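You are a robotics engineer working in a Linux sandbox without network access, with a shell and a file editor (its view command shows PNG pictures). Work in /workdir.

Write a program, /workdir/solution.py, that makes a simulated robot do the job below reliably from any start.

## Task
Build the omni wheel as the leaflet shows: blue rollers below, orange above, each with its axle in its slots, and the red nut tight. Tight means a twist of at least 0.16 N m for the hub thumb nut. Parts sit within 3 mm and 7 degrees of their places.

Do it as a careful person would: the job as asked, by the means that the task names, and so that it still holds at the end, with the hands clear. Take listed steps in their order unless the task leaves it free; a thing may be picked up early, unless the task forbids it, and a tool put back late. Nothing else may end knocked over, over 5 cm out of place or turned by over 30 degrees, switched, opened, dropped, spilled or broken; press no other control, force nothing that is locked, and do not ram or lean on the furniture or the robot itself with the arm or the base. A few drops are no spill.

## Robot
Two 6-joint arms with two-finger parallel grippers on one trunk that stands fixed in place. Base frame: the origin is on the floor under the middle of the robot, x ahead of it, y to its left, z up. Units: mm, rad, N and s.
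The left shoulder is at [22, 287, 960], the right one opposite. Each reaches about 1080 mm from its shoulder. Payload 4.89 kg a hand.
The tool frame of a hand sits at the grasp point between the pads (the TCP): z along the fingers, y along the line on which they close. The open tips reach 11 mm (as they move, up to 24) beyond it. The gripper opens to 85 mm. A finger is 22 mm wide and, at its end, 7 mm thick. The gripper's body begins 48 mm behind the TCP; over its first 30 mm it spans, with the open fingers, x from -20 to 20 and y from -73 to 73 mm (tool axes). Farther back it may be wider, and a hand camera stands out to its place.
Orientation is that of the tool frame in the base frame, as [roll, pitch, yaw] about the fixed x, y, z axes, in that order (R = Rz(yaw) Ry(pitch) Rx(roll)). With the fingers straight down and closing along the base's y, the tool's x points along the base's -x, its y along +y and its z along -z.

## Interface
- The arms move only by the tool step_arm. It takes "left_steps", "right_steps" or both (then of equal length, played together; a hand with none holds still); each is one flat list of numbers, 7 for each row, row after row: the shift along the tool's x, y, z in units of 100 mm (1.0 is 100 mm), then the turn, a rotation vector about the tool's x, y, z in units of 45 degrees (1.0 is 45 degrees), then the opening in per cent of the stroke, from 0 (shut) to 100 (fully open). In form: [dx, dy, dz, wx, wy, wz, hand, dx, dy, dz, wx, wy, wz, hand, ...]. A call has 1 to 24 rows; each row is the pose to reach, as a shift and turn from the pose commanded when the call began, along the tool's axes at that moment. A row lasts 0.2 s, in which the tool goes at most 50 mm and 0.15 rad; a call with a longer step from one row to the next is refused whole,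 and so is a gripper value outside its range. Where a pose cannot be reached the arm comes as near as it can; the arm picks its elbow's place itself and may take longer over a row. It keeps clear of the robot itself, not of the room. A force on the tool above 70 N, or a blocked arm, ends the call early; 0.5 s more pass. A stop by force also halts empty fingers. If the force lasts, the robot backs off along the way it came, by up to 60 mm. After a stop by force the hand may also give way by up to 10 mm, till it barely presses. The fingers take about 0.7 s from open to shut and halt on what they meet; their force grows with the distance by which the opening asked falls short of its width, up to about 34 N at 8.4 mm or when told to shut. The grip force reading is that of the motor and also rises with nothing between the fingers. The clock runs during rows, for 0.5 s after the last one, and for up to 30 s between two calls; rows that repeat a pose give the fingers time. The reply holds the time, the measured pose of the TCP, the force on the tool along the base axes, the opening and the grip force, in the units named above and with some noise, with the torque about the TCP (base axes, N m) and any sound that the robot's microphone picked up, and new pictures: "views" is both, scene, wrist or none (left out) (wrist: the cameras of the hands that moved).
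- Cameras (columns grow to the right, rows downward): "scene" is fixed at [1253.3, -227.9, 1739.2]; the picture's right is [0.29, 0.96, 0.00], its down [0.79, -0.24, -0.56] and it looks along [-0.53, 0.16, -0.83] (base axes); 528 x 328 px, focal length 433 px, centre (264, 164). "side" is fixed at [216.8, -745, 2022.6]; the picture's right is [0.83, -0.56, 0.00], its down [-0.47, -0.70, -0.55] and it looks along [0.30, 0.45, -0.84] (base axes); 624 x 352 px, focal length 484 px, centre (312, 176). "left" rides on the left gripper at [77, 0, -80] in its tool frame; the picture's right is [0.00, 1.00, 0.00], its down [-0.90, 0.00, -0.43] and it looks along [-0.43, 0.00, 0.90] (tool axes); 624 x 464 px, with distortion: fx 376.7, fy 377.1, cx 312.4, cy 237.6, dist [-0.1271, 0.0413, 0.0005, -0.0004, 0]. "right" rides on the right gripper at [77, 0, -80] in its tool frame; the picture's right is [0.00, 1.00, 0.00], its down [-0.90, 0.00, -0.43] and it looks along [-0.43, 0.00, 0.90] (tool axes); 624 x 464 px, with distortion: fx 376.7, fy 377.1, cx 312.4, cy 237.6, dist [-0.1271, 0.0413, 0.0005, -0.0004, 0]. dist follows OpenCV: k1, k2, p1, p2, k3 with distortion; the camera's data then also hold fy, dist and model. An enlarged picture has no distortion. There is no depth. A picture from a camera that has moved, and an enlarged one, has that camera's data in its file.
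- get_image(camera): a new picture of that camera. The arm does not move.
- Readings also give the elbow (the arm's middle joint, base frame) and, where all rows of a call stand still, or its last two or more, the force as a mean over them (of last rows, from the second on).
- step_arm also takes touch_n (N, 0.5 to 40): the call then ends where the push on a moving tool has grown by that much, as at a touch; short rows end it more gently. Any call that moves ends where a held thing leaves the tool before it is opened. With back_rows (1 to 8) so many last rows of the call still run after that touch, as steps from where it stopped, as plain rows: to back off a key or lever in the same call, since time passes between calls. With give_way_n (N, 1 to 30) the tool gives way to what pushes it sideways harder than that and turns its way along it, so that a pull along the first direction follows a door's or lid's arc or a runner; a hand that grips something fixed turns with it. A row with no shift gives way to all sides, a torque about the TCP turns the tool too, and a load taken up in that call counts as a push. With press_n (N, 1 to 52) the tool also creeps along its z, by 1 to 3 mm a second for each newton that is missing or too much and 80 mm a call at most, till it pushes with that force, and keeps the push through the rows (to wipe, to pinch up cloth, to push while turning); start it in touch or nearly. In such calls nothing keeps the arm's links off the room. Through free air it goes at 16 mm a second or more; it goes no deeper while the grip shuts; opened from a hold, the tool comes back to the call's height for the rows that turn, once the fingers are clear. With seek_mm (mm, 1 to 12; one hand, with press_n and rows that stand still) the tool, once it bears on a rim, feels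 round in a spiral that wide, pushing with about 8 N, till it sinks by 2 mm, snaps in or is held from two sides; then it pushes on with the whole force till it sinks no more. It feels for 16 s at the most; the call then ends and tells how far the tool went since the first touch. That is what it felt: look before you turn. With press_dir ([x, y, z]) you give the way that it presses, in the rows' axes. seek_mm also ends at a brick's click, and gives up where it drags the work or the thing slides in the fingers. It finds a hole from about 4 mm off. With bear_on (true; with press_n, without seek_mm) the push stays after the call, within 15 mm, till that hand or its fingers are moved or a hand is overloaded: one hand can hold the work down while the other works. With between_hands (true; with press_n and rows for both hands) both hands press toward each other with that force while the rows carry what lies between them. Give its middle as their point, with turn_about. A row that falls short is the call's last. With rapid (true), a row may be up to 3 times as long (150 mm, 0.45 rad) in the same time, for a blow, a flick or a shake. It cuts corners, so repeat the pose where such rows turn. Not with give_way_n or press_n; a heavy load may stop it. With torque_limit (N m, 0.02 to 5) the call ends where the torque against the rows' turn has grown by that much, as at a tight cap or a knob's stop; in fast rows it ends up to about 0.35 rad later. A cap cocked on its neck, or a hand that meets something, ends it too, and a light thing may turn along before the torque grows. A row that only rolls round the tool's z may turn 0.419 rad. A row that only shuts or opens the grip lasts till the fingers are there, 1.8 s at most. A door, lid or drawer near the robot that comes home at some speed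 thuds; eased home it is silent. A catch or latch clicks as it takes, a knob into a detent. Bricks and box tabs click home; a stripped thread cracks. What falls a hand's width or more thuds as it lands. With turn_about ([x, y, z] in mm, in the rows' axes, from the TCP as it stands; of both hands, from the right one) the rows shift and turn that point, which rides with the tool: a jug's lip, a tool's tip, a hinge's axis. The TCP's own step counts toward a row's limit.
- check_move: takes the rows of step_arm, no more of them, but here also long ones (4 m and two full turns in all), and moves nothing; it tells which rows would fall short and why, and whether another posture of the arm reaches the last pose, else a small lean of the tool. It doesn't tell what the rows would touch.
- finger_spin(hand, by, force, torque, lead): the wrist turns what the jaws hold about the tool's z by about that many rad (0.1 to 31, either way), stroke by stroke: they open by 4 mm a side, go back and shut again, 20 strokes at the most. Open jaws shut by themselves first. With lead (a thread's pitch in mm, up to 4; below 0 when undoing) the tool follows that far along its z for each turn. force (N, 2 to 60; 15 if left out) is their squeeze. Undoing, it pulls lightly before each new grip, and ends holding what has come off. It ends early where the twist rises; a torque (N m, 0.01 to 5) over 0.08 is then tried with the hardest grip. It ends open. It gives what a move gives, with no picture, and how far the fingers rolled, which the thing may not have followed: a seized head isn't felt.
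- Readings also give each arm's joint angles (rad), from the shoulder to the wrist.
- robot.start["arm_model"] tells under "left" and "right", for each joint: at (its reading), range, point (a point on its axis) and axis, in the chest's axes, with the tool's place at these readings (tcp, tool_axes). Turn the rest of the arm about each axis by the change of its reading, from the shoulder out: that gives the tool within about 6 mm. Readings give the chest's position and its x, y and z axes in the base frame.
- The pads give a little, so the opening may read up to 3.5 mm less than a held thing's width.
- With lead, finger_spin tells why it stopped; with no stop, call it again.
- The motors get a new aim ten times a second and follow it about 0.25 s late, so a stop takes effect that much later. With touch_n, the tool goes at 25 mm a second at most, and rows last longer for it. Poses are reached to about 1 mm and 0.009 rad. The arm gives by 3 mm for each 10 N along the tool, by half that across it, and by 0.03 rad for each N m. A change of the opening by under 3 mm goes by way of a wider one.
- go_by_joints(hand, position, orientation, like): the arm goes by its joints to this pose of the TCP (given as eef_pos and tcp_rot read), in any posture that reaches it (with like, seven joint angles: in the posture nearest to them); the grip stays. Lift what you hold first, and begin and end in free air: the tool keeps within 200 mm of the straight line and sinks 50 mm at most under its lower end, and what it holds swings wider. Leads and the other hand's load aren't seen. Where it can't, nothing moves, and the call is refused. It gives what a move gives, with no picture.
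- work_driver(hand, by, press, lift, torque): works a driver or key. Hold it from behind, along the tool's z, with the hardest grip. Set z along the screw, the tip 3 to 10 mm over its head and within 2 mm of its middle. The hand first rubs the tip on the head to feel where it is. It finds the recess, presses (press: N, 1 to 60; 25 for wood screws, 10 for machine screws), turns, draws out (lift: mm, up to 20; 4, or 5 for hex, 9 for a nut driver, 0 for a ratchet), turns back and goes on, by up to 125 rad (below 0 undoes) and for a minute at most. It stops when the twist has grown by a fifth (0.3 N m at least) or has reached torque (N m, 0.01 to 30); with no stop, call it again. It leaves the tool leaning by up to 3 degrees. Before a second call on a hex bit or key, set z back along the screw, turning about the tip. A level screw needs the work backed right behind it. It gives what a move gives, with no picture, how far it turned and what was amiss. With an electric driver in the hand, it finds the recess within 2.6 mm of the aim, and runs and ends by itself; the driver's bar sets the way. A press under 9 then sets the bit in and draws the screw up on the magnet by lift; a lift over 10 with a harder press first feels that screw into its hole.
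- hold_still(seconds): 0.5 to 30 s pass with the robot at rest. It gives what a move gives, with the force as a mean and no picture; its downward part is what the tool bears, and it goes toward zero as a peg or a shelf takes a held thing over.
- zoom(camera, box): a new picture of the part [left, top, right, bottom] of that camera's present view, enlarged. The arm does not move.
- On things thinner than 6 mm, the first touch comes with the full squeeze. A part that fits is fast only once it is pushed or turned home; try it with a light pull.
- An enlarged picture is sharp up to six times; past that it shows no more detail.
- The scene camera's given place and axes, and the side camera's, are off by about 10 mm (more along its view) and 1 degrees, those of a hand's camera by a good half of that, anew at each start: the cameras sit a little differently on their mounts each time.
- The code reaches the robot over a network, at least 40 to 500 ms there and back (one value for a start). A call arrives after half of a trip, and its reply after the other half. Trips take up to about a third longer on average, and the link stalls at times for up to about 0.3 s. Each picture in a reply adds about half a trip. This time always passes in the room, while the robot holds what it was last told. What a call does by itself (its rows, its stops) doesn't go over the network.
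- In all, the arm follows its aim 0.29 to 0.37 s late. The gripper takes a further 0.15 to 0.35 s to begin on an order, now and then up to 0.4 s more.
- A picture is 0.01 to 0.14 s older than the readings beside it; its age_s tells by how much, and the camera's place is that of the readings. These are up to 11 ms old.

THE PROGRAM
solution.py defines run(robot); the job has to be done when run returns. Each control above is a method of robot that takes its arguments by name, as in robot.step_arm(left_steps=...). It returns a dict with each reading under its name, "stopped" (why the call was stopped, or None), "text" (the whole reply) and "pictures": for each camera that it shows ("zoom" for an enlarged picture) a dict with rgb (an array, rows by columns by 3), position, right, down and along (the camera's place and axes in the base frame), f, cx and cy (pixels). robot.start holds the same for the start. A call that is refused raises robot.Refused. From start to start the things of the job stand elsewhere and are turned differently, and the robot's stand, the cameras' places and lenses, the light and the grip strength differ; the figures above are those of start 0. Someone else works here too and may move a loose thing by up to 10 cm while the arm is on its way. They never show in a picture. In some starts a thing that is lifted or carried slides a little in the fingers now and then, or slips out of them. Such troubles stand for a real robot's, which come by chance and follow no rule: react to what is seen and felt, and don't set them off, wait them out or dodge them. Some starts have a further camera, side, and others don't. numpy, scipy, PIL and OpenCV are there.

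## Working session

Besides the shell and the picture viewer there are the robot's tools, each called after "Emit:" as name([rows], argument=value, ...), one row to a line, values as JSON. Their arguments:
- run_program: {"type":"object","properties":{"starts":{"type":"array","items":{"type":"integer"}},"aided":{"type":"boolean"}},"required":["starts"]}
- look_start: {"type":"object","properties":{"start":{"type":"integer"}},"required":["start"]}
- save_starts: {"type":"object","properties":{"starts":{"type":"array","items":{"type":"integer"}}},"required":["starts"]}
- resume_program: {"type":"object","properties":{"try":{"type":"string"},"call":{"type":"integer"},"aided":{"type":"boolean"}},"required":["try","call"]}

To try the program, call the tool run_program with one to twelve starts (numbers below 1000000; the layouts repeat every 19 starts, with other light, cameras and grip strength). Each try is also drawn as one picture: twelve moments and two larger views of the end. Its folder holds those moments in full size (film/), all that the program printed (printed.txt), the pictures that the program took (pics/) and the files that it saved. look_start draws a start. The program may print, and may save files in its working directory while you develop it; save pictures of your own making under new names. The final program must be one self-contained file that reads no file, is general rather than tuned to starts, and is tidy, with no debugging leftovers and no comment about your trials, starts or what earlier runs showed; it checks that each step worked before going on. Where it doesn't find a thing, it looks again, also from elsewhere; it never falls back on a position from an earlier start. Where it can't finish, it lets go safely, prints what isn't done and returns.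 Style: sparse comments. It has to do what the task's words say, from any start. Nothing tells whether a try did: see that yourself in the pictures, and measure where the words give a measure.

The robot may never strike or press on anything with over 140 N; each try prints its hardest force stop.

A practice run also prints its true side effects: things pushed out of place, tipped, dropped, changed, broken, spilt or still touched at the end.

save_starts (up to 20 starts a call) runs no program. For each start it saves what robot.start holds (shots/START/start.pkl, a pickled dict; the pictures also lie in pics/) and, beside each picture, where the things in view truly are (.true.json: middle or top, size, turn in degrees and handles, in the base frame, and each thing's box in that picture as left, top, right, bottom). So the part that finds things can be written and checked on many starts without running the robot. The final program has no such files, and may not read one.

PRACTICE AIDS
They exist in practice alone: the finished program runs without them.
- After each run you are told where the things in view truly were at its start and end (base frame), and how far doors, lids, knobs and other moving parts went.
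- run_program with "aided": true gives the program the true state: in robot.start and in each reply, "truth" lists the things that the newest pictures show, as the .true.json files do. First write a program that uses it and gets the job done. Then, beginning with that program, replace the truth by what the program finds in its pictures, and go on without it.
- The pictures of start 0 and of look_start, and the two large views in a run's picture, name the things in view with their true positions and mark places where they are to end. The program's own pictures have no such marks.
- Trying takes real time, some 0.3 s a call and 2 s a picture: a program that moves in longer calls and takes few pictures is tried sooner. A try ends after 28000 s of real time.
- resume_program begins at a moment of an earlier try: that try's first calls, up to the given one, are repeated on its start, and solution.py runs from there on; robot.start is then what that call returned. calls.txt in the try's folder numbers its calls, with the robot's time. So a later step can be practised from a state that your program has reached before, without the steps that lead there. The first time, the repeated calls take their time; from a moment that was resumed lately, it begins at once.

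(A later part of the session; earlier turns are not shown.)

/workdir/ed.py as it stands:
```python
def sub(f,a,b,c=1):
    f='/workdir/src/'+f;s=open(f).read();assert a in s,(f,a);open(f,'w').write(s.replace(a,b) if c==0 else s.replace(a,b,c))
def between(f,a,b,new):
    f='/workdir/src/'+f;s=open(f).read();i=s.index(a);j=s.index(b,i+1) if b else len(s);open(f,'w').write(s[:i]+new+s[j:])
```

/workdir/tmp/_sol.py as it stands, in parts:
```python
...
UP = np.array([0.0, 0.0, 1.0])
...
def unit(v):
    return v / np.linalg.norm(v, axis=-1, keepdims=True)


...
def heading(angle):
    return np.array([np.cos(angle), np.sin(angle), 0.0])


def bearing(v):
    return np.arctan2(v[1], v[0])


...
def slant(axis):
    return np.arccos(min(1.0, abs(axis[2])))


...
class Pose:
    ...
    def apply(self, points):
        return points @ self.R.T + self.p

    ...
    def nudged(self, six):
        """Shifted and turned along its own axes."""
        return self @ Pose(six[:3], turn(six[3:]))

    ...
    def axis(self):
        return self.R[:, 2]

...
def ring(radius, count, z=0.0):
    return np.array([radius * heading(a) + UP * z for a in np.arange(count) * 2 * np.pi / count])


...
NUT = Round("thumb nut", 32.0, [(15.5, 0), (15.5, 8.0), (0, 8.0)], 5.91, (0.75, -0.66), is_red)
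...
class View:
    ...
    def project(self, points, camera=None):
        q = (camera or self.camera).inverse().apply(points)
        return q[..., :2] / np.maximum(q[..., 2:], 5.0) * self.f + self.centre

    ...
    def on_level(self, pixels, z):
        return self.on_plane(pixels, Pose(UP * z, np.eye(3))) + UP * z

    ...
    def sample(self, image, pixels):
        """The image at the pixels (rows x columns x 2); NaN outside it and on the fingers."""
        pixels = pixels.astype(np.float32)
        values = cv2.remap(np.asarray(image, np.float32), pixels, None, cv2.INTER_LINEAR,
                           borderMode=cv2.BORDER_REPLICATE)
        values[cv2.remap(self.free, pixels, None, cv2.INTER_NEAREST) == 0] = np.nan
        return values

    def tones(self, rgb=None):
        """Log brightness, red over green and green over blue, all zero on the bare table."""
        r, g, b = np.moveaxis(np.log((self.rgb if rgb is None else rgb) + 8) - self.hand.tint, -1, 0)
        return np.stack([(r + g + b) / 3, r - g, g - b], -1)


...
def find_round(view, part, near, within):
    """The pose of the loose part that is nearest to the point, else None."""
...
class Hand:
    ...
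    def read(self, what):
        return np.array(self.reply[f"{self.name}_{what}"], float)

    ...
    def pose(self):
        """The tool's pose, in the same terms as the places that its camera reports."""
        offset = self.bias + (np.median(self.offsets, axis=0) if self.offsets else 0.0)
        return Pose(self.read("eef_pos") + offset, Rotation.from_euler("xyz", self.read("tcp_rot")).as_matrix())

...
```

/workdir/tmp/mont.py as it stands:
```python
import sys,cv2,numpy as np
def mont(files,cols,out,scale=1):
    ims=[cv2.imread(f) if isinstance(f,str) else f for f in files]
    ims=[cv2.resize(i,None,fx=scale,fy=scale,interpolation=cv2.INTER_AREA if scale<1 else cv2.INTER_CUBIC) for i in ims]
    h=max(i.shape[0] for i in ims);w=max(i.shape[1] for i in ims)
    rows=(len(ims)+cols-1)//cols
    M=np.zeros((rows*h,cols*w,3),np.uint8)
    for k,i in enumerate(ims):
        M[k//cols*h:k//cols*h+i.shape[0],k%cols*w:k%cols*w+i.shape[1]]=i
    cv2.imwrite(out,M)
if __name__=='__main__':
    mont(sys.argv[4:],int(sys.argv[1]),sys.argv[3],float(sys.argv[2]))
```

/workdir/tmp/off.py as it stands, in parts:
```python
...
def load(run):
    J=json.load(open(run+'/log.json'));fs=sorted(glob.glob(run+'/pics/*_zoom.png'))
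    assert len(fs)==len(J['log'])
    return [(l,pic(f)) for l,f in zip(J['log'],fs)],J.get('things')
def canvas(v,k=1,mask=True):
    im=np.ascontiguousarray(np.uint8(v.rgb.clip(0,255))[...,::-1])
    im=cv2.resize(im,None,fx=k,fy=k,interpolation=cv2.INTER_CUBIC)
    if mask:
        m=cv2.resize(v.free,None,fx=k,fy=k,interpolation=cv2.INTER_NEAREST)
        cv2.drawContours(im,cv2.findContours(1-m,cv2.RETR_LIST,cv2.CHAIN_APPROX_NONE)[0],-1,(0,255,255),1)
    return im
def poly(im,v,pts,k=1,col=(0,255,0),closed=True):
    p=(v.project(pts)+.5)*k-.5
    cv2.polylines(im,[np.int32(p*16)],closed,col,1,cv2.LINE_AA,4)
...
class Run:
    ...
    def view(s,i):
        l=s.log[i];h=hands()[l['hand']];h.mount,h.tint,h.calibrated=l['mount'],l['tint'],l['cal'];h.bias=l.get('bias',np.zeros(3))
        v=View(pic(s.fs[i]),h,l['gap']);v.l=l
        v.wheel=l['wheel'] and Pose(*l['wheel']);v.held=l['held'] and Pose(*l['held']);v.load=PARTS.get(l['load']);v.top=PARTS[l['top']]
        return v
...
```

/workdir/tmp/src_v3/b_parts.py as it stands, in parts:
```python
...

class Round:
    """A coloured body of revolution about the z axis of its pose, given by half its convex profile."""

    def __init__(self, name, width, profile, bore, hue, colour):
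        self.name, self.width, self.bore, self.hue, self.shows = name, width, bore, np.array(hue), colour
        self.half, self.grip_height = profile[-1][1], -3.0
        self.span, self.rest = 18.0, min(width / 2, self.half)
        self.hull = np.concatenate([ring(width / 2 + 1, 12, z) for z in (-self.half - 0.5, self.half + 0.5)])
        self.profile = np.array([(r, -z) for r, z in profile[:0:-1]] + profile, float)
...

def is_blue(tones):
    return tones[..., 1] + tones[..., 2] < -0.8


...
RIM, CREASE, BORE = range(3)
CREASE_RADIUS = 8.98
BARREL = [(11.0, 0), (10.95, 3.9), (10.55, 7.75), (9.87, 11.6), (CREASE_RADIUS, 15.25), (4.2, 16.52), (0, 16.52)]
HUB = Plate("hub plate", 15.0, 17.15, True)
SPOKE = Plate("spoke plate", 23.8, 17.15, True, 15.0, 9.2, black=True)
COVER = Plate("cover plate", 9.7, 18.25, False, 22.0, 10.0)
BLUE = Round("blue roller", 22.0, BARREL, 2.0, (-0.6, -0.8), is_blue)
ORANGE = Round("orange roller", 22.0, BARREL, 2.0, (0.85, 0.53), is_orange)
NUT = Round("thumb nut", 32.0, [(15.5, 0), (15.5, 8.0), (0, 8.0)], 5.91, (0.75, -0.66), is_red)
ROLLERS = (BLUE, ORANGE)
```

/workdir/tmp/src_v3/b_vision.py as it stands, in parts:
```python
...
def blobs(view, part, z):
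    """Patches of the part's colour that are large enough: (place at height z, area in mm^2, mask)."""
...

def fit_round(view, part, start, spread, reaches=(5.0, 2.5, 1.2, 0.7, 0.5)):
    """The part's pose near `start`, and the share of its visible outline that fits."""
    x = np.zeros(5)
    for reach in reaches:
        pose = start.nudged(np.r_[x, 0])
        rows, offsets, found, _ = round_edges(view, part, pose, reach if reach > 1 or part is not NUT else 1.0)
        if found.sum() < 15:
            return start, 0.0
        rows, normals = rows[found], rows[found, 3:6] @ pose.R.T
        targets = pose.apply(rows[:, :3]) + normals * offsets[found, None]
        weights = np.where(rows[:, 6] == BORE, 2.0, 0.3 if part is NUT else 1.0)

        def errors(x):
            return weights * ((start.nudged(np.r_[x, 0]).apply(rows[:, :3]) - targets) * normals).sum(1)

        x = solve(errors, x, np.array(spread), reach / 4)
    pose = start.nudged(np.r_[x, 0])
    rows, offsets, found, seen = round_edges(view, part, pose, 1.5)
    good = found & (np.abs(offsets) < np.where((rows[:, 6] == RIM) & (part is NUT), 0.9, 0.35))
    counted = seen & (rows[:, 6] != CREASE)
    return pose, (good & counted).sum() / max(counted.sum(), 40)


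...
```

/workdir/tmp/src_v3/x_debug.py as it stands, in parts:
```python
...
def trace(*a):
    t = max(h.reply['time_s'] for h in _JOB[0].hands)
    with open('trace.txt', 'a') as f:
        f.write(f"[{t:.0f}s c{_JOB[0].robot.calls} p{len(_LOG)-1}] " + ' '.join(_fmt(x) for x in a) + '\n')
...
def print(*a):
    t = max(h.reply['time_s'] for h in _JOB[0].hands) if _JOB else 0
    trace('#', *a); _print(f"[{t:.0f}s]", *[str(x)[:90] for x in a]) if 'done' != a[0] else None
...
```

View /workdir/tmp/m1.png

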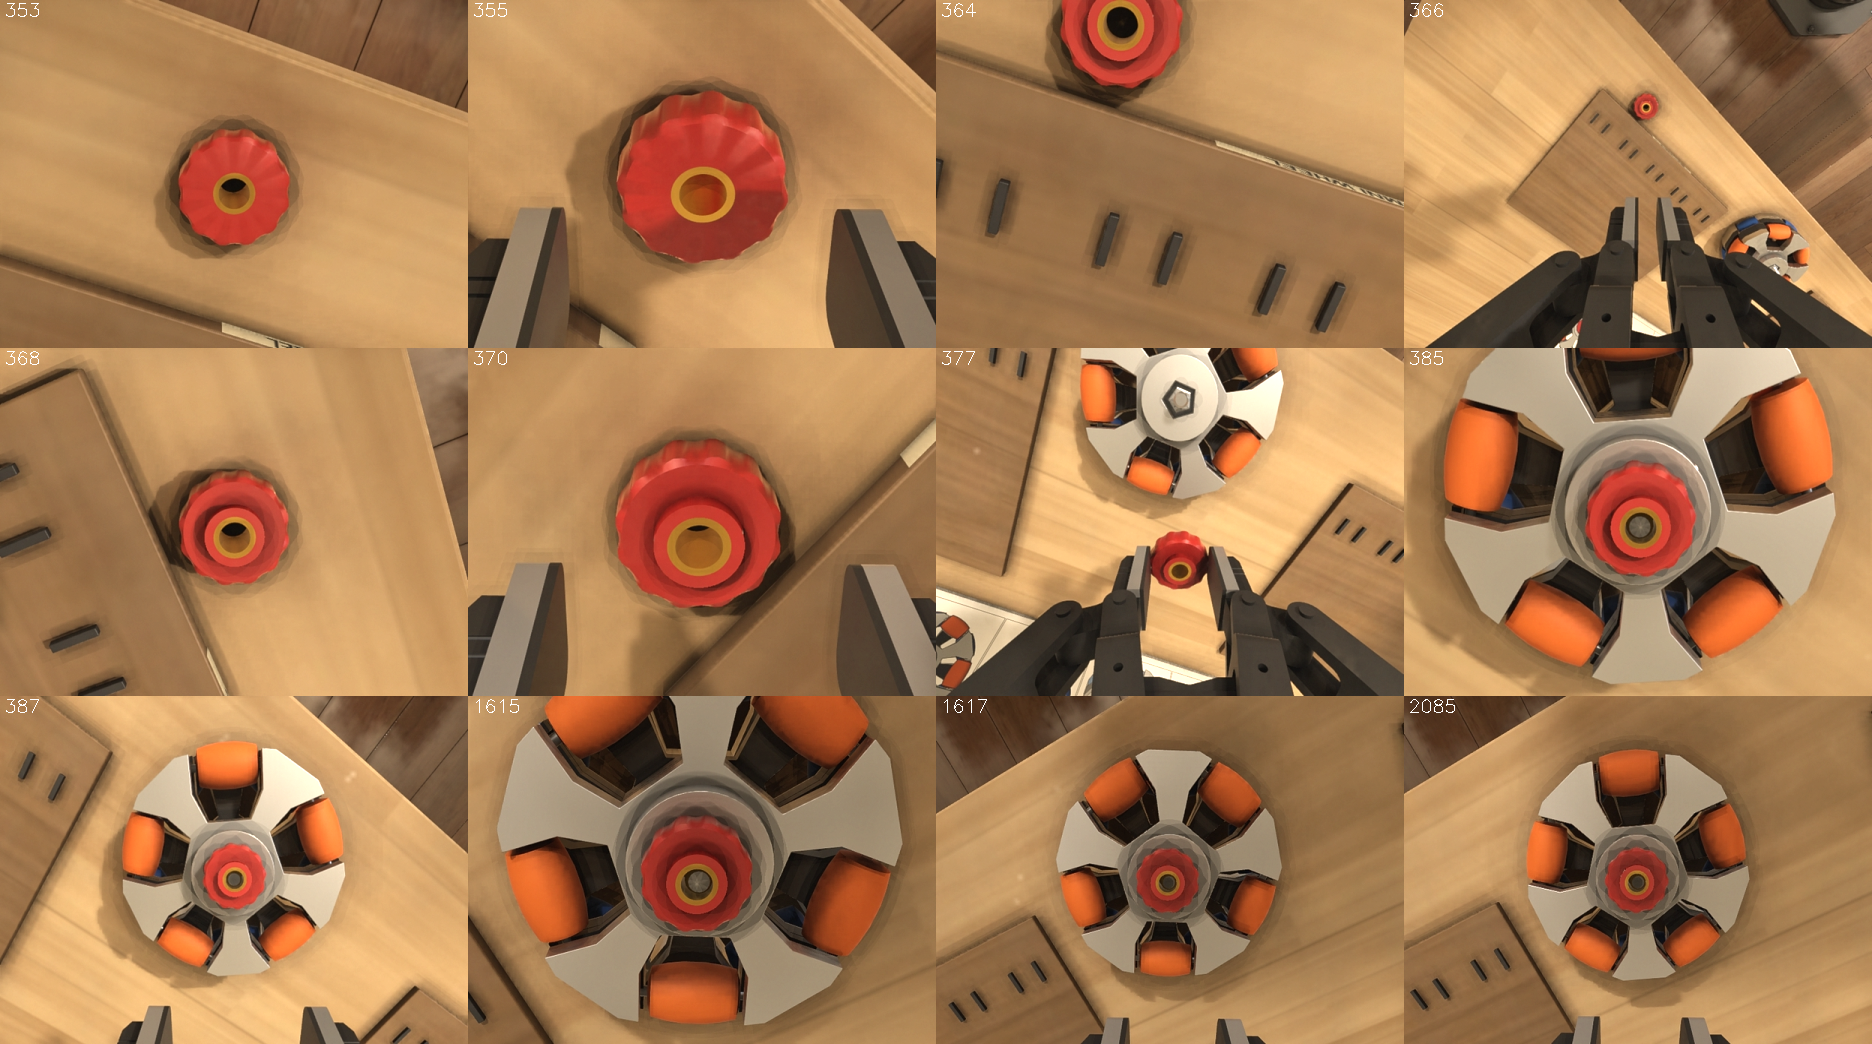

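```bash
cd /workdir; cat tmp/off.py; grep -h -A6 '"hub thumb nut"' shots/0/pics/*true.json 2>/dev/null | head -20; ls shots | head -3; python3 - <<'EOF'
import json,glob
f=sorted(glob.glob('/workdir/shots/*/pics/*scene*.true.json'))[0]
d=json.load(open(f))
for t in (d if isinstance(d,list) else d.get('things',d)):
    if 'nut' in str(t): print(t)
EOF
```

```text
import json,glob,pickle,sys,os,types
import numpy as np,cv2
sys.path.insert(0,'/workdir/tmp')
from mont import mont
np.set_printoptions(suppress=True,linewidth=200,precision=2)
S=types.ModuleType('sol');sys.modules['sol']=S
src=''.join(open(f).read() for f in sorted(glob.glob('/workdir/src/[a-w]_*.py')))
open('/workdir/tmp/_sol.py','w').write(src)
exec(compile(src,'/workdir/tmp/_sol.py','exec'),S.__dict__)
globals().update({k:v for k,v in S.__dict__.items() if not k.startswith('__')})
def pic(f):
    d=json.load(open(f[:-4]+'.json'));d['rgb']=cv2.imread(f)[...,::-1];return d
def hands(start=0):
    r=types.SimpleNamespace(start=pickle.load(open(f'/workdir/shots/{start%19}/start.pkl','rb')))
    return {n:Hand(r,n) for n in ('left','right')}
def load(run):
    J=json.load(open(run+'/log.json'));fs=sorted(glob.glob(run+'/pics/*_zoom.png'))
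    assert len(fs)==len(J['log'])
    return [(l,pic(f)) for l,f in zip(J['log'],fs)],J.get('things')
def canvas(v,k=1,mask=True):
    im=np.ascontiguousarray(np.uint8(v.rgb.clip(0,255))[...,::-1])
    im=cv2.resize(im,None,fx=k,fy=k,interpolation=cv2.INTER_CUBIC)
    if mask:
        m=cv2.resize(v.free,None,fx=k,fy=k,interpolation=cv2.INTER_NEAREST)
        cv2.drawContours(im,cv2.findContours(1-m,cv2.RETR_LIST,cv2.CHAIN_APPROX_NONE)[0],-1,(0,255,255),1)
    return im
def poly(im,v,pts,k=1,col=(0,255,0),closed=True):
    p=(v.project(pts)+.5)*k-.5
    cv2.polylines(im,[np.int32(p*16)],closed,col,1,cv2.LINE_AA,4)
def draw(im,v,part,pose,k=1,col=(0,255,0)):
    if isinstance(part,Plate):
        poly(im,v,pose.apply(part.outline),k,col)
        if part.boss_radius: poly(im,v,pose.apply(ring(part.boss_radius,36,part.boss_height)),k,col)
    else:
        prof=[(15.85,8),(6,8)] if part.name=='thumb nut' else BARREL[:-1]
        P=np.concatenate([ring(r,48,s*z) for r,z in prof for s in (1,-1)])
        px=(v.project(pose.apply(P))+.5)*k-.5
        cv2.polylines(im,[cv2.convexHull(np.int32(px*16))],True,col,1,cv2.LINE_AA,4)
        if part.name=='thumb nut':
            poly(im,v,pose.apply(ring(15.85,48,8)),k,col);poly(im,v,pose.apply(ring(6,48,8)),k,col)
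        else:
            for s in (1,-1): poly(im,v,pose.apply(ring(2,16,22.5*s)),k,col)
def dots(im,v,rays,k=1,col=(255,0,255)):
    for p in (v.project(v.camera.p+rays*100)+.5)*k-.5: cv2.circle(im,tuple(np.int32(p*16)),12,col,-1,cv2.LINE_AA,4)
PARTS={p.name:p for p in (HUB,SPOKE,COVER,BLUE,ORANGE,NUT)}
class Run:
    def __init__(s,run):
        s.dir=run if '/' in run else sorted(glob.glob(f'/workdir/runs/{run}*'))[0]
        s.log=pickle.load(open(s.dir+'/log.pkl','rb'));s.fs=sorted(glob.glob(s.dir+'/pics/*_zoom.png'))
    def view(s,i):
        l=s.log[i];h=hands()[l['hand']];h.mount,h.tint,h.calibrated=l['mount'],l['tint'],l['cal'];h.bias=l.get('bias',np.zeros(3))
        v=View(pic(s.fs[i]),h,l['gap']);v.l=l
        v.wheel=l['wheel'] and Pose(*l['wheel']);v.held=l['held'] and Pose(*l['held']);v.load=PARTS.get(l['load']);v.top=PARTS[l['top']]
        return v
    def show(s,ids,cols=3,k=1,out='tmp/m1.png',over=True):
        ims=[]
        for i in ids:
            v=s.view(i);im=canvas(v,k,over)
            nx=s.log[min(i+1,len(s.log)-1)]
            if over and nx['wheel']: draw(im,v,PARTS[nx['top']],Pose(*nx['wheel']),k)
            if over and v.load and nx['held']: draw(im,v,v.load,v.tool@Pose(*nx['held']),k,(255,0,255))
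            cv2.putText(im,f"{i} {v.l['by'][-1]} {v.l['by'][-2]}",(4,14),0,.5,(255,255,255),1);ims.append(im)
        mont(ims,cols,out)
def edots(im,v,part,pose,k):
    rows,off,found,seen=round_edges(v,part,pose,1.0)
    q=pose.apply(rows[:,:3]+rows[:,3:6]*(off*found)[:,None])
    for p,f,s,kind in zip((v.project(q)+.5)*k-.5,found,seen,rows[:,6]):
        if f or s: cv2.circle(im,tuple(np.int32(p*16)),20,((255,0,255),(255,255,0),(0,255,255))[int(kind)] if f else (0,0,255),-1,cv2.LINE_AA,4)
{"time_s": 0.0, "things": [{"name": "hub plate", "centre": [799.0, -33.0, 776.0], "size": [119.0, 124.0, 71.0], "yaw": -133.0, "tilt": 0, "foot_top_z": [740.0, 811.0], "box": [136, 280, 218, 373]}, {"name": "black spoke plate", "centre": [876.0, 294.0, 764.0], "size": [122.0, 124.0, 33.0], "yaw": 119.0, "tilt": 0, "foot_top_z": [748.0, 781.0], "box": [389, 348, 453, 429]}, {"name": "cover plate", "centre": [836.0, -262.0, 758.0], "size": [119.0, 124.0, 20.0], "yaw": -109.0, "tilt": 0, "foot_top_z": [748.0, 767.0], "box": [-17, 307, 46, 386]}, {"name": "blue roller", "centre": [650.0, 139.0, 751.0], "size": [22.0, 45.0, 22.0], "yaw": 6.0, "tilt": 22, "foot_top_z": [734.0, 767.0], "box": [294, 200, 342, 223]}, {"name": "blue roller", "centre": [908.0, 127.0, 759.0], "size": [22.0, 45.0, 22.0], "yaw": -117.0, "tilt": 22, "foot_top_z": [742.0, 775.0], "box": [293, 392, 317, 419]}, {"name": "blue roller", "centre": [757.0, -545.0, 751.0], "size": [22.0, 45.0, 22.0], "yaw": 139.0, "tilt": 22, "foot_top_z": [734.0, 767.0]}, {"name": "blue roller", "centre": [656.0, -417.0, 750.0], "size": [22.0, 45.0, 22.0], "yaw": -53.0, "tilt": 141, "foot_top_z": [733.0, 766.0]}, {"name": "blue roller", "centre": [822.0, 148.0, 759.0], "size": [22.0, 45.0, 22.0], "yaw": -106.0, "tilt": 22, "foot_top_z": [742.0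, 775.0], "box": [311, 338, 335, 370]}, {"name": "orange roller", "centre": [658.0, -141.0, 751.0], "size": [22.0, 45.0, 22.0], "yaw": -17.0, "tilt": 22, "foot_top_z": [734.0, 767.0], "box": [22, 203, 63, 230]}, {"name": "orange roller", "centre": [661.0, 84.0, 751.0], "size": [22.0, 45.0, 22.0], "yaw": 110.0, "tilt": 22, "foot_top_z": [734.0, 767.0], "box": [246, 201, 275, 241]}, {"name": "orange roller", "centre": [631.0, -285.0, 751.0], "size": [22.0, 45.0, 22.0], "yaw": 160.0, "tilt": 22, "foot_top_z": [734.0, 767.0]}, {"name": "orange roller", "centre": [696.0, -314.0, 759.0], "size": [22.0, 45.0, 22.0], "yaw": -110.0, "tilt": 20, "foot_top_z": [742.0, 775.0]}, {"name": "orange roller", "centre": [813.0, -427.0, 759.0], "size": [22.0, 45.0, 22.0], "yaw": 87.0, "tilt": 22, "foot_top_z": [742.0, 775.0]}, {"name": "hub thumb nut", "centre": [636.0, -353.0, 748.0], "size": [32.0, 32.0, 16.0], "yaw": -90.0, "tilt": 0, "foot_top_z": [740.0, 756.0]}, {"name": "omni spoke board", "centre": [817.0, 259.0, 746.0], "size": [260.0, 230.0, 11.0], "yaw": -96.0, "tilt": 0, "foot_top_z": [740.0, 751.0], "box": [299, 245, 557, 413]}, {"name": "omni cover board", "centre": [790.0, -332.0, 746.0], "size": [260.0, 230.0, 11.0], "yaw": -89.0, "tilt": 0, "foot_top_z": [740.0, 751.0], "box": [-18, 226, 53, 385]}]}
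--
{"time_s": 0.0, "things": [{"name": "hub plate", "centre": [799.0, -33.0, 776.0], "size": [119.0, 124.0, 71.0], "yaw": -133.0, "tilt": 0, "foot_top_z": [740.0, 811.0], "box": [501, 293, 588, 366]}, {"name": "black spoke plate", "centre": [876.0, 294.0, 764.0], "size": [122.0, 124.0, 33.0], "yaw": 119.0, "tilt": 0, "foot_top_z": [748.0, 781.0]}, {"name": "cover plate", "centre": [836.0, -262.0, 758.0], "size": [119.0, 124.0, 20.0], "yaw": -109.0, "tilt": 0, "foot_top_z": [748.0, 767.0], "box": [353, 319, 428, 385]}, {"name": "blue roller", "centre": [650.0, 139.0, 751.0], "size": [22.0, 45.0, 22.0], "yaw": 6.0, "tilt": 22, "foot_top_z": [734.0, 767.0]}, {"name": "blue roller", "centre": [908.0, 127.0, 759.0], "size": [22.0, 45.0, 22.0], "yaw": -117.0, "tilt": 22, "foot_top_z": [742.0, 775.0], "box": [606, 375, 630, 398]}, {"name": "blue roller", "centre": [757.0, -545.0, 751.0], "size": [22.0, 45.0, 22.0], "yaw": 139.0, "tilt": 22, "foot_top_z": [734.0, 767.0], "box": [183, 294, 210, 317]}, {"name": "blue roller", "centre": [656.0, -417.0, 750.0], "size": [22.0, 45.0, 22.0], "yaw": -53.0, "tilt": 141, "foot_top_z": [733.0, 766.0], "box": [274, 228, 300, 256]}, {"name": "blue roller", "centre": [822.0, 148.0, 759.0], "size": [22.0, 45.0, 22.0], "yaw": -106.0, "tilt": 22, "foot_top_z": [742.0, 775.0]}, {"name": "orange roller", "centre": [658.0, -141.0, 751.0], "size": [22.0, 45.0, 22.0], "yaw": -17.0, "tilt": 22, "foot_top_z": [734.0, 767.0], "box": [485, 237, 516, 258]}, {"name": "orange roller", "centre": [661.0, 84.0, 751.0], "size": [22.0, 45.0, 22.0], "yaw": 110.0, "tilt": 22, "foot_top_z": [734.0, 767.0]}, {"name": "orange roller", "centre": [631.0, -285.0, 751.0], "size": [22.0, 45.0, 22.0], "yaw": 160.0, "tilt": 22, "foot_top_z": [734.0, 767.0], "box": [378, 215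, 410, 237]}, {"name": "orange roller", "centre": [696.0, -314.0, 759.0], "size": [22.0, 45.0, 22.0], "yaw": -110.0, "tilt": 20, "foot_top_z": [742.0, 775.0], "box": [356, 260, 379, 290]}, {"name": "orange roller", "centre": [813.0, -427.0, 759.0], "size": [22.0, 45.0, 22.0], "yaw": 87.0, "tilt": 22, "foot_top_z": [742.0, 775.0], "box": [274, 331, 290, 355]}, {"name": "hub thumb nut", "centre": [636.0, -353.0, 748.0], "size": [32.0, 32.0, 16.0], "yaw": -90.0, "tilt": 0, "foot_top_z": [740.0, 756.0], "box": [326, 216, 352, 242]}, {"name": "omni spoke board", "centre": [817.0, 259.0, 746.0], "size": [260.0, 230.0, 11.0], "yaw": -96.0, "tilt": 0, "foot_top_z": [740.0, 751.0], "box": [604, 323, 641, 389]}, {"name": "omni cover board", "centre": [790.0, -332.0, 746.0], "size": [260.0, 230.0, 11.0], "yaw": -89.0, "tilt": 0, "foot_top_z": [740.0, 751.0], "box": [251, 253, 451, 384]}]}
--
{"time_s": 0.0, "things": [{"name": "hub plate", "centre": [799.0, -33.0, 776.0], "size": [119.0, 124.0, 71.0], "yaw": -133.0, "tilt": 0, "foot_top_z": [740.0, 811.0], "box": [252, 202, 302, 249]}, {"name": "black spoke plate", "centre": [876.0, 294.0, 764.0], "size": [122.0, 124.0, 33.0], "yaw": 119.0, "tilt": 0, "foot_top_z": [748.0, 781.0], "box": [384, 189, 437, 235]}, {"name": "cover plate", "centre": [836.0, -262.0, 758.0], "size": [119.0, 124.0, 20.0], "yaw": -109.0, "tilt": 0, "foot_top_z": [748.0, 767.0], "box": [165, 240, 217, 292]}, {"name": "blue roller", "centre": [650.0, 139.0, 751.0], "size": [22.0, 45.0, 22.0], "yaw": 6.0, "tilt": 22, "foot_top_z": [734.0, 767.0], "box": [311, 155, 326, 165]}, {"name": "blue roller", "centre": [908.0, 127.0, 759.0], "size": [22.0, 45.0, 22.0], "yaw": -117.0, "tilt": 22, "foot_top_z": [742.0, 775.0], "box": [351, 234, 360, 251]}, {"name": "blue roller",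 "centre": [757.0, -545.0, 751.0], "size": [22.0, 45.0, 22.0], "yaw": 139.0, "tilt": 22, "foot_top_z": [734.0, 767.0], "box": [57, 265, 74, 278]}, {"name": "blue roller", "centre": [656.0, -417.0, 750.0], "size": [22.0, 45.0, 22.0], "yaw": -53.0, "tilt": 141, "foot_top_z": [733.0, 766.0], "box": [108, 213, 122, 226]}, {"name": "blue roller", "centre": [822.0, 148.0, 759.0], "size": [22.0, 45.0, 22.0], "yaw": -106.0, "tilt": 22, "foot_top_z": [742.0, 775.0], "box": [344, 202, 353, 218]}, {"name": "orange roller", "centre": [658.0, -141.0, 751.0], "size": [22.0, 45.0, 22.0], "yaw": -17.0, "tilt": 22, "foot_top_z": [734.0, 767.0], "box": [213, 186, 230, 194]}, {"name": "orange roller", "centre": [661.0, 84.0, 751.0], "size": [22.0, 45.0, 22.0], "yaw": 110.0, "tilt": 22, "foot_top_z": [734.0, 767.0], "box": [295, 162, 307, 175]}, {"name": "orange roller", "centre": [631.0, -285.0, 751.0], "size": [22.0, 45.0, 22.0], "yaw": 160.0, "tilt": 22, "foot_top_z": [734.0, 767.0], "box": [156, 192, 174, 201]}, {"name": "orange roller", "centre": [696.0, -314.0, 759.0], "size": [22.0, 45.0, 22.0], "yaw": -110.0, "tilt": 20, "foot_top_z": [742.0, 775.0], "box": [153, 212, 163, 228]}, {"name": "orange roller", "centre": [813.0, -427.0, 759.0], "size": [22.0, 45.0, 22.0], "yaw": 87.0, "tilt": 22, "foot_top_z": [742.0, 775.0], "box": [114, 267, 124, 287]}, {"name": "hub thumb nut", "centre": [636.0, -353.0, 748.0], "size": [32.0, 32.0, 16.0], "yaw": -90.0, "tilt": 0, "foot_top_z": [740.0, 756.0], "box": [132, 200, 146, 212]}, {"name": "omni spoke board", "centre": [817.0, 259.0, 746.0], "size": [260.0, 230.0, 11.0], "yaw": -96.0, "tilt": 0, "foot_top_z": [740.0, 751.0], "box": [324, 154, 451, 250]}, {"name": "omni cover board", "centre": [790.0, -332.0, 746.0], "size": [260.0, 230.0, 11.0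], "yaw": -89.0, "tilt": 0, "foot_top_z": [740.0, 751.0], "box": [97, 202, 225, 324]}]}
--
{"time_s": 0.0, "things": [{"name": "hub plate", "centre": [799.0, -33.0, 776.0], "size": [119.0, 124.0, 71.0], "yaw": -133.0, "tilt": 0, "foot_top_z": [740.0, 811.0]}, {"name": "black spoke plate", "centre": [876.0, 294.0, 764.0], "size": [122.0, 124.0, 33.0], "yaw": 119.0, "tilt": 0, "foot_top_z": [748.0, 781.0], "box": [288, 66, 323, 96]}, {"name": "cover plate", "centre": [836.0, -262.0, 758.0], "size": [119.0, 124.0, 20.0], "yaw": -109.0, "tilt": 0, "foot_top_z": [748.0, 767.0], "box": [374, 181, 414, 218]}, {"name": "blue roller", "centre": [650.0, 139.0, 751.0], "size": [22.0, 45.0, 22.0], "yaw": 6.0, "tilt": 22, "foot_top_z": [734.0, 767.0], "box": [269, 134, 278, 144]}, {"name": "blue roller", "centre": [908.0, 127.0, 759.0], "size": [22.0, 45.0, 22.0], "yaw": -117.0, "tilt": 22, "foot_top_z": [742.0, 775.0], "box": [333, 104, 346, 111]}, {"name": "blue roller", "centre": [757.0, -545.0, 751.0], "size": [22.0, 45.0, 22.0], "yaw": 139.0, "tilt": 22, "foot_top_z": [734.0, 767.0], "box": [432, 281, 440, 296]}, {"name": "blue roller", "centre": [656.0, -417.0, 750.0], "size": [22.0, 45.0, 22.0], "yaw": -53.0, "tilt": 141, "foot_top_z": [733.0, 766.0], "box": [373, 264, 383, 278]}, {"name": "blue roller", "centre": [822.0, 148.0, 759.0], "size": [22.0, 45.0, 22.0], "yaw": -106.0, "tilt": 22, "foot_top_z": [742.0, 775.0], "box": [309, 110, 322, 118]}, {"name": "orange roller", "centre": [658.0, -141.0, 751.0], "size": [22.0, 45.0, 22.0], "yaw": -17.0, "tilt": 22, "foot_top_z": [734.0, 767.0]}, {"name": "orange roller", "centre": [661.0, 84.0, 751.0], "size": [22.0, 45.0, 22.0], "yaw": 110.0, "tilt": 22, "foot_top_z": [734.0, 767.0], "box": [280, 144, 290, 154]}, {"name": "orange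 roller", "centre": [631.0, -285.0, 751.0], "size": [22.0, 45.0, 22.0], "yaw": 160.0, "tilt": 22, "foot_top_z": [734.0, 767.0], "box": [339, 233, 347, 246]}, {"name": "orange roller", "centre": [696.0, -314.0, 759.0], "size": [22.0, 45.0, 22.0], "yaw": -110.0, "tilt": 20, "foot_top_z": [742.0, 775.0], "box": [366, 230, 375, 238]}, {"name": "orange roller", "centre": [813.0, -427.0, 759.0], "size": [22.0, 45.0, 22.0], "yaw": 87.0, "tilt": 22, "foot_top_z": [742.0, 775.0], "box": [417, 239, 431, 249]}, {"name": "hub thumb nut", "centre": [636.0, -353.0, 748.0], "size": [32.0, 32.0, 16.0], "yaw": -90.0, "tilt": 0, "foot_top_z": [740.0, 756.0], "box": [353, 251, 364, 263]}, {"name": "omni spoke board", "centre": [817.0, 259.0, 746.0], "size": [260.0, 230.0, 11.0], "yaw": -96.0, "tilt": 0, "foot_top_z": [740.0, 751.0], "box": [258, 63, 343, 135]}, {"name": "omni cover board", "centre": [790.0, -332.0, 746.0], "size": [260.0, 230.0, 11.0], "yaw": -89.0, "tilt": 0, "foot_top_z": [740.0, 751.0], "box": [357, 176, 455, 281]}]}
0
1
10
{'name': 'hub thumb nut', 'centre': [636.0, -353.0, 748.0], 'size': [32.0, 32.0, 16.0], 'yaw': -90.0, 'tilt': 0, 'foot_top_z': [740.0, 756.0], 'box': [132, 200, 146, 212]}
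```

```bash
cd /workdir; python3 - <<'EOF'
s=open('tmp/off.py').read()
s=s.replace("s.fs=sorted(glob.glob(s.dir+'/pics/*_zoom.png'))","s.fs=sorted(glob.glob(s.dir+'/pics/*_zoom.png'),key=lambda f:int(os.path.basename(f).split('_')[0]))")
open('tmp/off.py','w').write(s)
EOF
cat > tmp/t15.py <<'EOF'
import sys;sys.path.insert(0,'/workdir/tmp')
from off import *
r=Run('018_start35');ims=[]
for i,zt in ((76,756),(80,756)):
    v=r.view(i);pose=find_round(v,NUT,v.l['centre'],25);print(i,pose.p,pose.axis)
    c=pose.p+pose.axis*8; c=v.on_level(v.project(c),zt)
    k=2;im=canvas(v,k,False);im=np.uint8(np.clip(im*1.3,0,255))
    rings=[(5.91,0),(15.5,-1),(15.5,-9)] if i==76 else [(5.91,0),(8.5,0),(15.5,-7),(15.5,-15)]
    for rr,dz in rings: poly(im,v,c+ring(rr,60,dz),k,(0,255,0))
    m=np.int32(v.project(c-UP*6)*k);ims.append(im[max(m[1]-330,0):max(m[1]-330,0)+640,m[0]-320:m[0]+320])
mont(ims,2,'tmp/m1.png')
EOF
python3 tmp/t15.py
```

```text
76 [ 686.02 -210.05  749.86] [ 0.01 -0.01  1.  ]
80 [ 709.87 -233.63  749.77] [-0.01 -0.    1.  ]
```

View /workdir/tmp/m1.png

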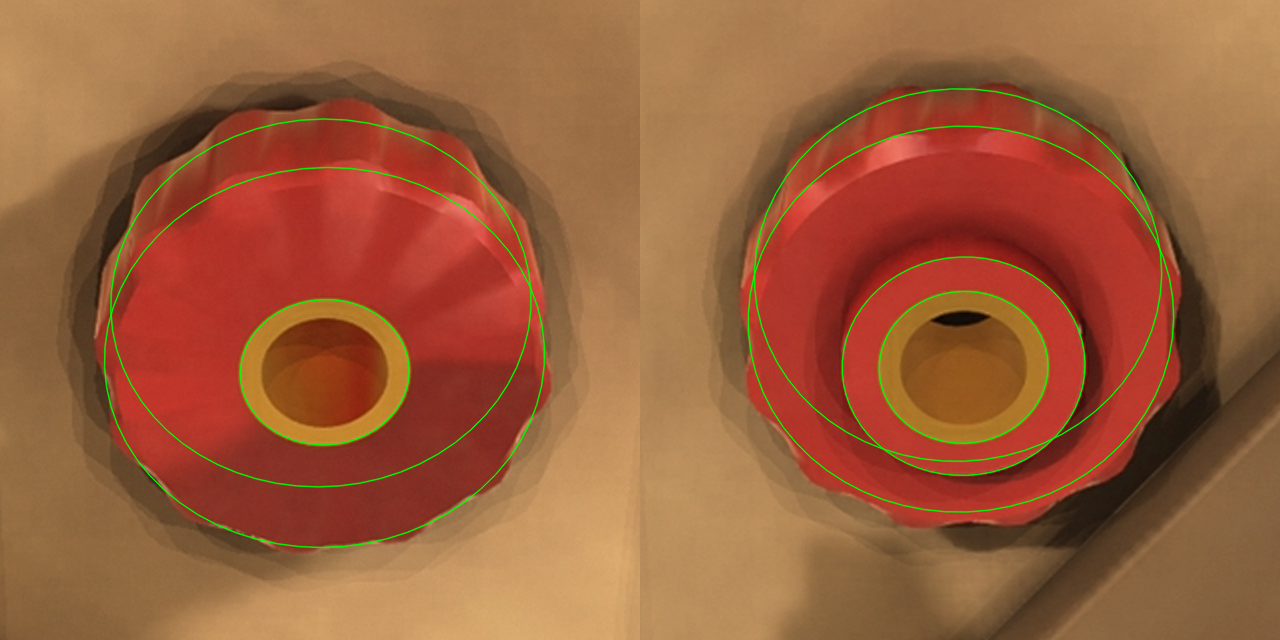

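```bash
cd /workdir; cat > tmp/e1.py <<'EOF'
from ed import *
between('b_parts.py', "class Round:", "def is_blue(", '''def edge_rows(eye, points, tangents, outward, kind):
    """Rows of point, normal and kind; the normals are square to the line of sight and lead out of the colour."""
    normals = unit(np.cross(tangents, points - eye))
    normals *= np.sign((normals * outward).sum(-1, keepdims=True))
    return np.c_[points, normals, np.full(len(points), kind)]


def outline(profile, eye):
    """The edges that an eye sees of a body of revolution with this convex profile."""
    along = unit(np.diff(profile, axis=0))
    facets = np.c_[along[:, 1], -along[:, 0]]
    around, aside = ring(1.0, 48), np.hypot(eye[0], eye[1]) + 1e-6
    limits = (facets * (profile[:-1] - [0, eye[2]])).sum(1)
    facing = np.outer(facets[:, 0], around @ eye) > limits[:, None]
    rows = []
    for k, (r, z) in enumerate(profile[1:-1], 1):
        creased = facing[k - 1] & facing[k] & (r == CREASE_RADIUS)
        for chosen, kind in ((facing[k - 1] != facing[k], RIM), (creased, CREASE)):
            points = r * around[chosen] + z * UP
            rows.append(edge_rows(eye, points, np.cross(UP, points), points, kind))
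        if abs(limits[k]) < facets[k, 0] * aside:
            length = np.linalg.norm(profile[k + 1] - profile[k])
            shares = np.arange(0.5, length / 1.3)[:, None] * 1.3 / length
            for side in (-1, 1):
                radial = heading(bearing(eye) + side * np.arccos(limits[k] / (facets[k, 0] * aside)))
                first, last = (a * radial + b * UP for a, b in profile[k:k + 2])
                rows.append(edge_rows(eye, first + shares * (last - first), last - first, radial + 0.1 * first, RIM))
    return np.concatenate(rows)


def in_line_with(profile, points, eye):
    """Which of the lines of sight to the points pass through the body."""
    line = points[:, None] + unit(points - eye)[:, None] * np.arange(-30, 30, 0.5)[:, None]
    radii, heights = profile[1:-1].T
    return (np.hypot(line[..., 0], line[..., 1]) < np.interp(line[..., 2], heights, radii, 0, 0)).any(1)


class Round:
    """A coloured part made of convex bodies of revolution about the z axis of its pose."""

    def __init__(self, name, width, profiles, bore, hue, colour):
        self.name, self.width, self.bore, self.hue, self.shows = name, width, bore, np.array(hue), colour
        self.profiles = [np.array(profile, float) for profile in profiles]
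        self.half, self.grip_height = profiles[0][-1][1], -1.5
        self.span, self.rest = 18.0, min(width / 2, self.half)
        self.hull = np.concatenate([ring(width / 2 + 1, 12, z) for z in (-self.half - 0.5, self.half + 0.5)])

    def edges(self, eye):
        """The edges that an eye at this place in the part's axes sees."""
        rows = [outline(profile, eye) for profile in self.profiles]
        if len(rows) == 2:
            rows = [own[~in_line_with(other, own[:, :3], eye)] for own, other in zip(rows, self.profiles[::-1])]
        if self.shows_end(eye):
            near = ring(1.0, 48) if self is NUT else ring(1.0, 24)[ring(1.0, 24) @ eye > 0]
            end = np.sign(eye[2]) * self.half * UP
            rows.append(edge_rows(eye, self.bore * near + end, np.cross(UP, near), -near, BORE))
        return np.concatenate(rows)

    def shows_end(self, eye):
        return abs(eye[2]) - self.half > 0.35 * np.hypot(eye[0], eye[1])


''')
between('b_parts.py', "CREASE_RADIUS = 8.98", "HUB = Plate", '''CREASE_RADIUS, COLLAR_RADIUS = 8.98, 8.5
HALF_BARREL = [(10.95, 3.9), (10.55, 7.75), (9.87, 11.6), (CREASE_RADIUS, 15.25), (4.2, 16.52), (0, 16.52)]
BARREL = [(r, -z) for r, z in HALF_BARREL[::-1]] + [(11.0, 0)] + HALF_BARREL
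NUT_HEAD = [(0, -4), (14, -4), (15.5, -3), (15.5, 7), (14, 8), (0, 8)]
NUT_COLLAR = [(0, -8), (COLLAR_RADIUS, -8), (COLLAR_RADIUS, -3), (0, -3)]
''')
sub('b_parts.py', '22.0, BARREL,', '22.0, [BARREL],', 0)
sub('b_parts.py', '[(15.5, 0), (15.5, 8.0), (0, 8.0)]', '[NUT_HEAD, NUT_COLLAR]')
sub('b_vision.py', "def fit_round(view", '''def groove_depth(view, pose, end):
    """How much darker it is round the place of a collar on this end of the nut."""
    circles = np.array([ring(COLLAR_RADIUS + step, 36, end * NUT.half) for step in (-1.1, 1.1)])
    inner, outer = view.tones(view.sample(view.rgb, view.project(pose.apply(circles))))[..., 0]
    return np.percentile(np.nan_to_num(inner - outer), 70)


def fit_round(view''')
EOF
python3 -c "import sys; sys.path.insert(0,'/workdir'); exec(open('tmp/e1.py').read())"
grep -n "outline" src/*.py | grep -v '"""' | cut -c1-110 | head; cat > tmp/t16.py <<'EOF'
import sys;sys.path.insert(0,'/workdir/tmp')
from off import *
import re,collections
out=collections.defaultdict(list)
for d in sorted(glob.glob('/workdir/runs/01[4578]_start*')):
    r=Run(d);tr=open(d+'/trace.txt').read()
    p0=int(re.findall(r'p(\d+)\] # done layer orange',tr)[0])
    for i in range(p0+1,min(len(r.log),p0+22)):
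        l=r.log[i];kind=l['by'][-1] if l['by'][-1]!='view_of' else l['by'][-2]
        if kind not in('locate','pick','mount'): continue
        v=r.view(i);flipped=d.endswith('018_start35') and i>76
        if kind=='mount': start=v.tool@v.held
        else:
            b=[x for x in blobs(v,NUT,l['centre'][2]) if x[1]>200]
            if not b: continue
            start=Pose(b[0][0],np.eye(3))
        res=[]
        for fl in (0,1):
            s=start if start.axis[2]>0 else start.nudged(np.r_[0,0,0,np.pi,0,0])
            pose,q=fit_round(v,NUT,s.nudged(np.r_[0,0,0,np.pi*fl,0,0]),(20,20,8,.3,.3) if kind!='mount' else (4,4,4,.3,.3))
            res+=[q,groove_depth(v,pose,1-2*fl),pose.p[2] if kind!='mount' else (pose.p-start.p)[2],slant(pose.axis)]
        out[kind,flipped].append(res)
for k,a in out.items():
    a=np.array(a);print(k,len(a));print('  min',a.min(0),'\n  med',np.median(a,0),'\n  max',a.max(0))
    if not k[1]: print('  z',np.sort(a[:,2]).round(1))
EOF
python3 tmp/t16.py
```

```text
src/b_parts.py:22:        self.outline = star(wall, slots)
src/b_parts.py:23:        loops = [self.outline]
src/b_parts.py:48:def outline(profile, eye):
src/b_parts.py:90:        rows = [outline(profile, eye) for profile in self.profiles]
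src/b_vision.py:98:            corners = (plate.outline @ turn(UP * yaw).T)[:, 1::-1] / cell + middle
('locate', False) 77
  min [  0.93  -0.   747.34   0.     0.62   0.   746.34   0.02] 
  med [  0.97   0.01 806.69   0.02   0.88   0.01 805.67   0.05] 
  max [  1.     0.03 816.94   0.66   0.94   0.03 816.36   0.35]
  z [747.3 748.1 748.2 748.3 748.4 748.8 749.  749.  749.4 749.5 749.6 749.8 749.9 750.7 750.8 750.9 752.4 754.6 756.7 757.2 757.3 757.4 757.6 758.  805.2 805.2 805.5 805.7 806.2 806.3 806.3 806.3 806.3
 806.4 806.4 806.5 806.5 806.6 806.7 806.7 806.7 806.7 806.8 807.1 807.1 807.2 807.3 807.3 807.4 807.6 807.6 808.  808.3 808.7 809.4 812.4 812.6 812.7 813.5 813.8 813.8 813.9 813.9 814.  814.  814.1
 814.2 814.2 814.3 814.4 814.4 814.6 814.8 814.9 814.9 816.2 816.9]
('pick', False) 24
  min [  0.92  -0.   747.83   0.     0.62  -0.   747.47   0.  ] 
  med [  0.97   0.01 749.88   0.01   0.66   0.01 749.5    0.01] 
  max [  1.     0.05 758.67   0.66   0.93   0.05 758.15   0.68]
  z [747.8 748.1 748.5 748.6 748.7 749.  749.  749.  749.1 749.2 749.2 749.6 750.2 750.4 750.4 751.2 752.2 753.7 757.3 757.4 757.6 757.6 757.6 758.7]
('mount', False) 22
  min [ 0.95  0.03 -0.62  0.    0.54  0.03 -0.76  0.  ] 
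  med [1.   0.06 0.57 0.01 0.6  0.05 0.47 0.01] 
  max [1.   0.08 7.55 0.03 0.64 0.08 7.6  0.03]
  z [-0.6 -0.1  0.   0.1  0.2  0.2  0.3  0.5  0.5  0.5  0.6  0.6  0.6  0.6  0.7  0.7  0.7  0.7  0.8  0.8  2.7  7.5]
('locate', True) 10
  min [  0.73   0.28 749.99   0.01   0.74   0.28 750.32   0.  ] 
  med [  0.86   0.45 807.67   0.03   0.97   0.44 807.54   0.01] 
  max [  1.     0.53 808.81   0.18   1.     0.54 807.96   0.14]
('pick', True) 1
  min [  0.75   0.47 750.29   0.01   0.94   0.47 750.3    0.01] 
  med [  0.75   0.47 750.29   0.01   0.94   0.47 750.3    0.01] 
  max [  0.75   0.47 750.29   0.01   0.94   0.47 750.3    0.01]
('mount', True) 1
  min [0.66 0.49 0.93 0.01 0.96 0.49 0.61 0.01] 
  med [0.66 0.49 0.93 0.01 0.96 0.49 0.61 0.01] 
  max [0.66 0.49 0.93 0.01 0.96 0.49 0.61 0.01]
```

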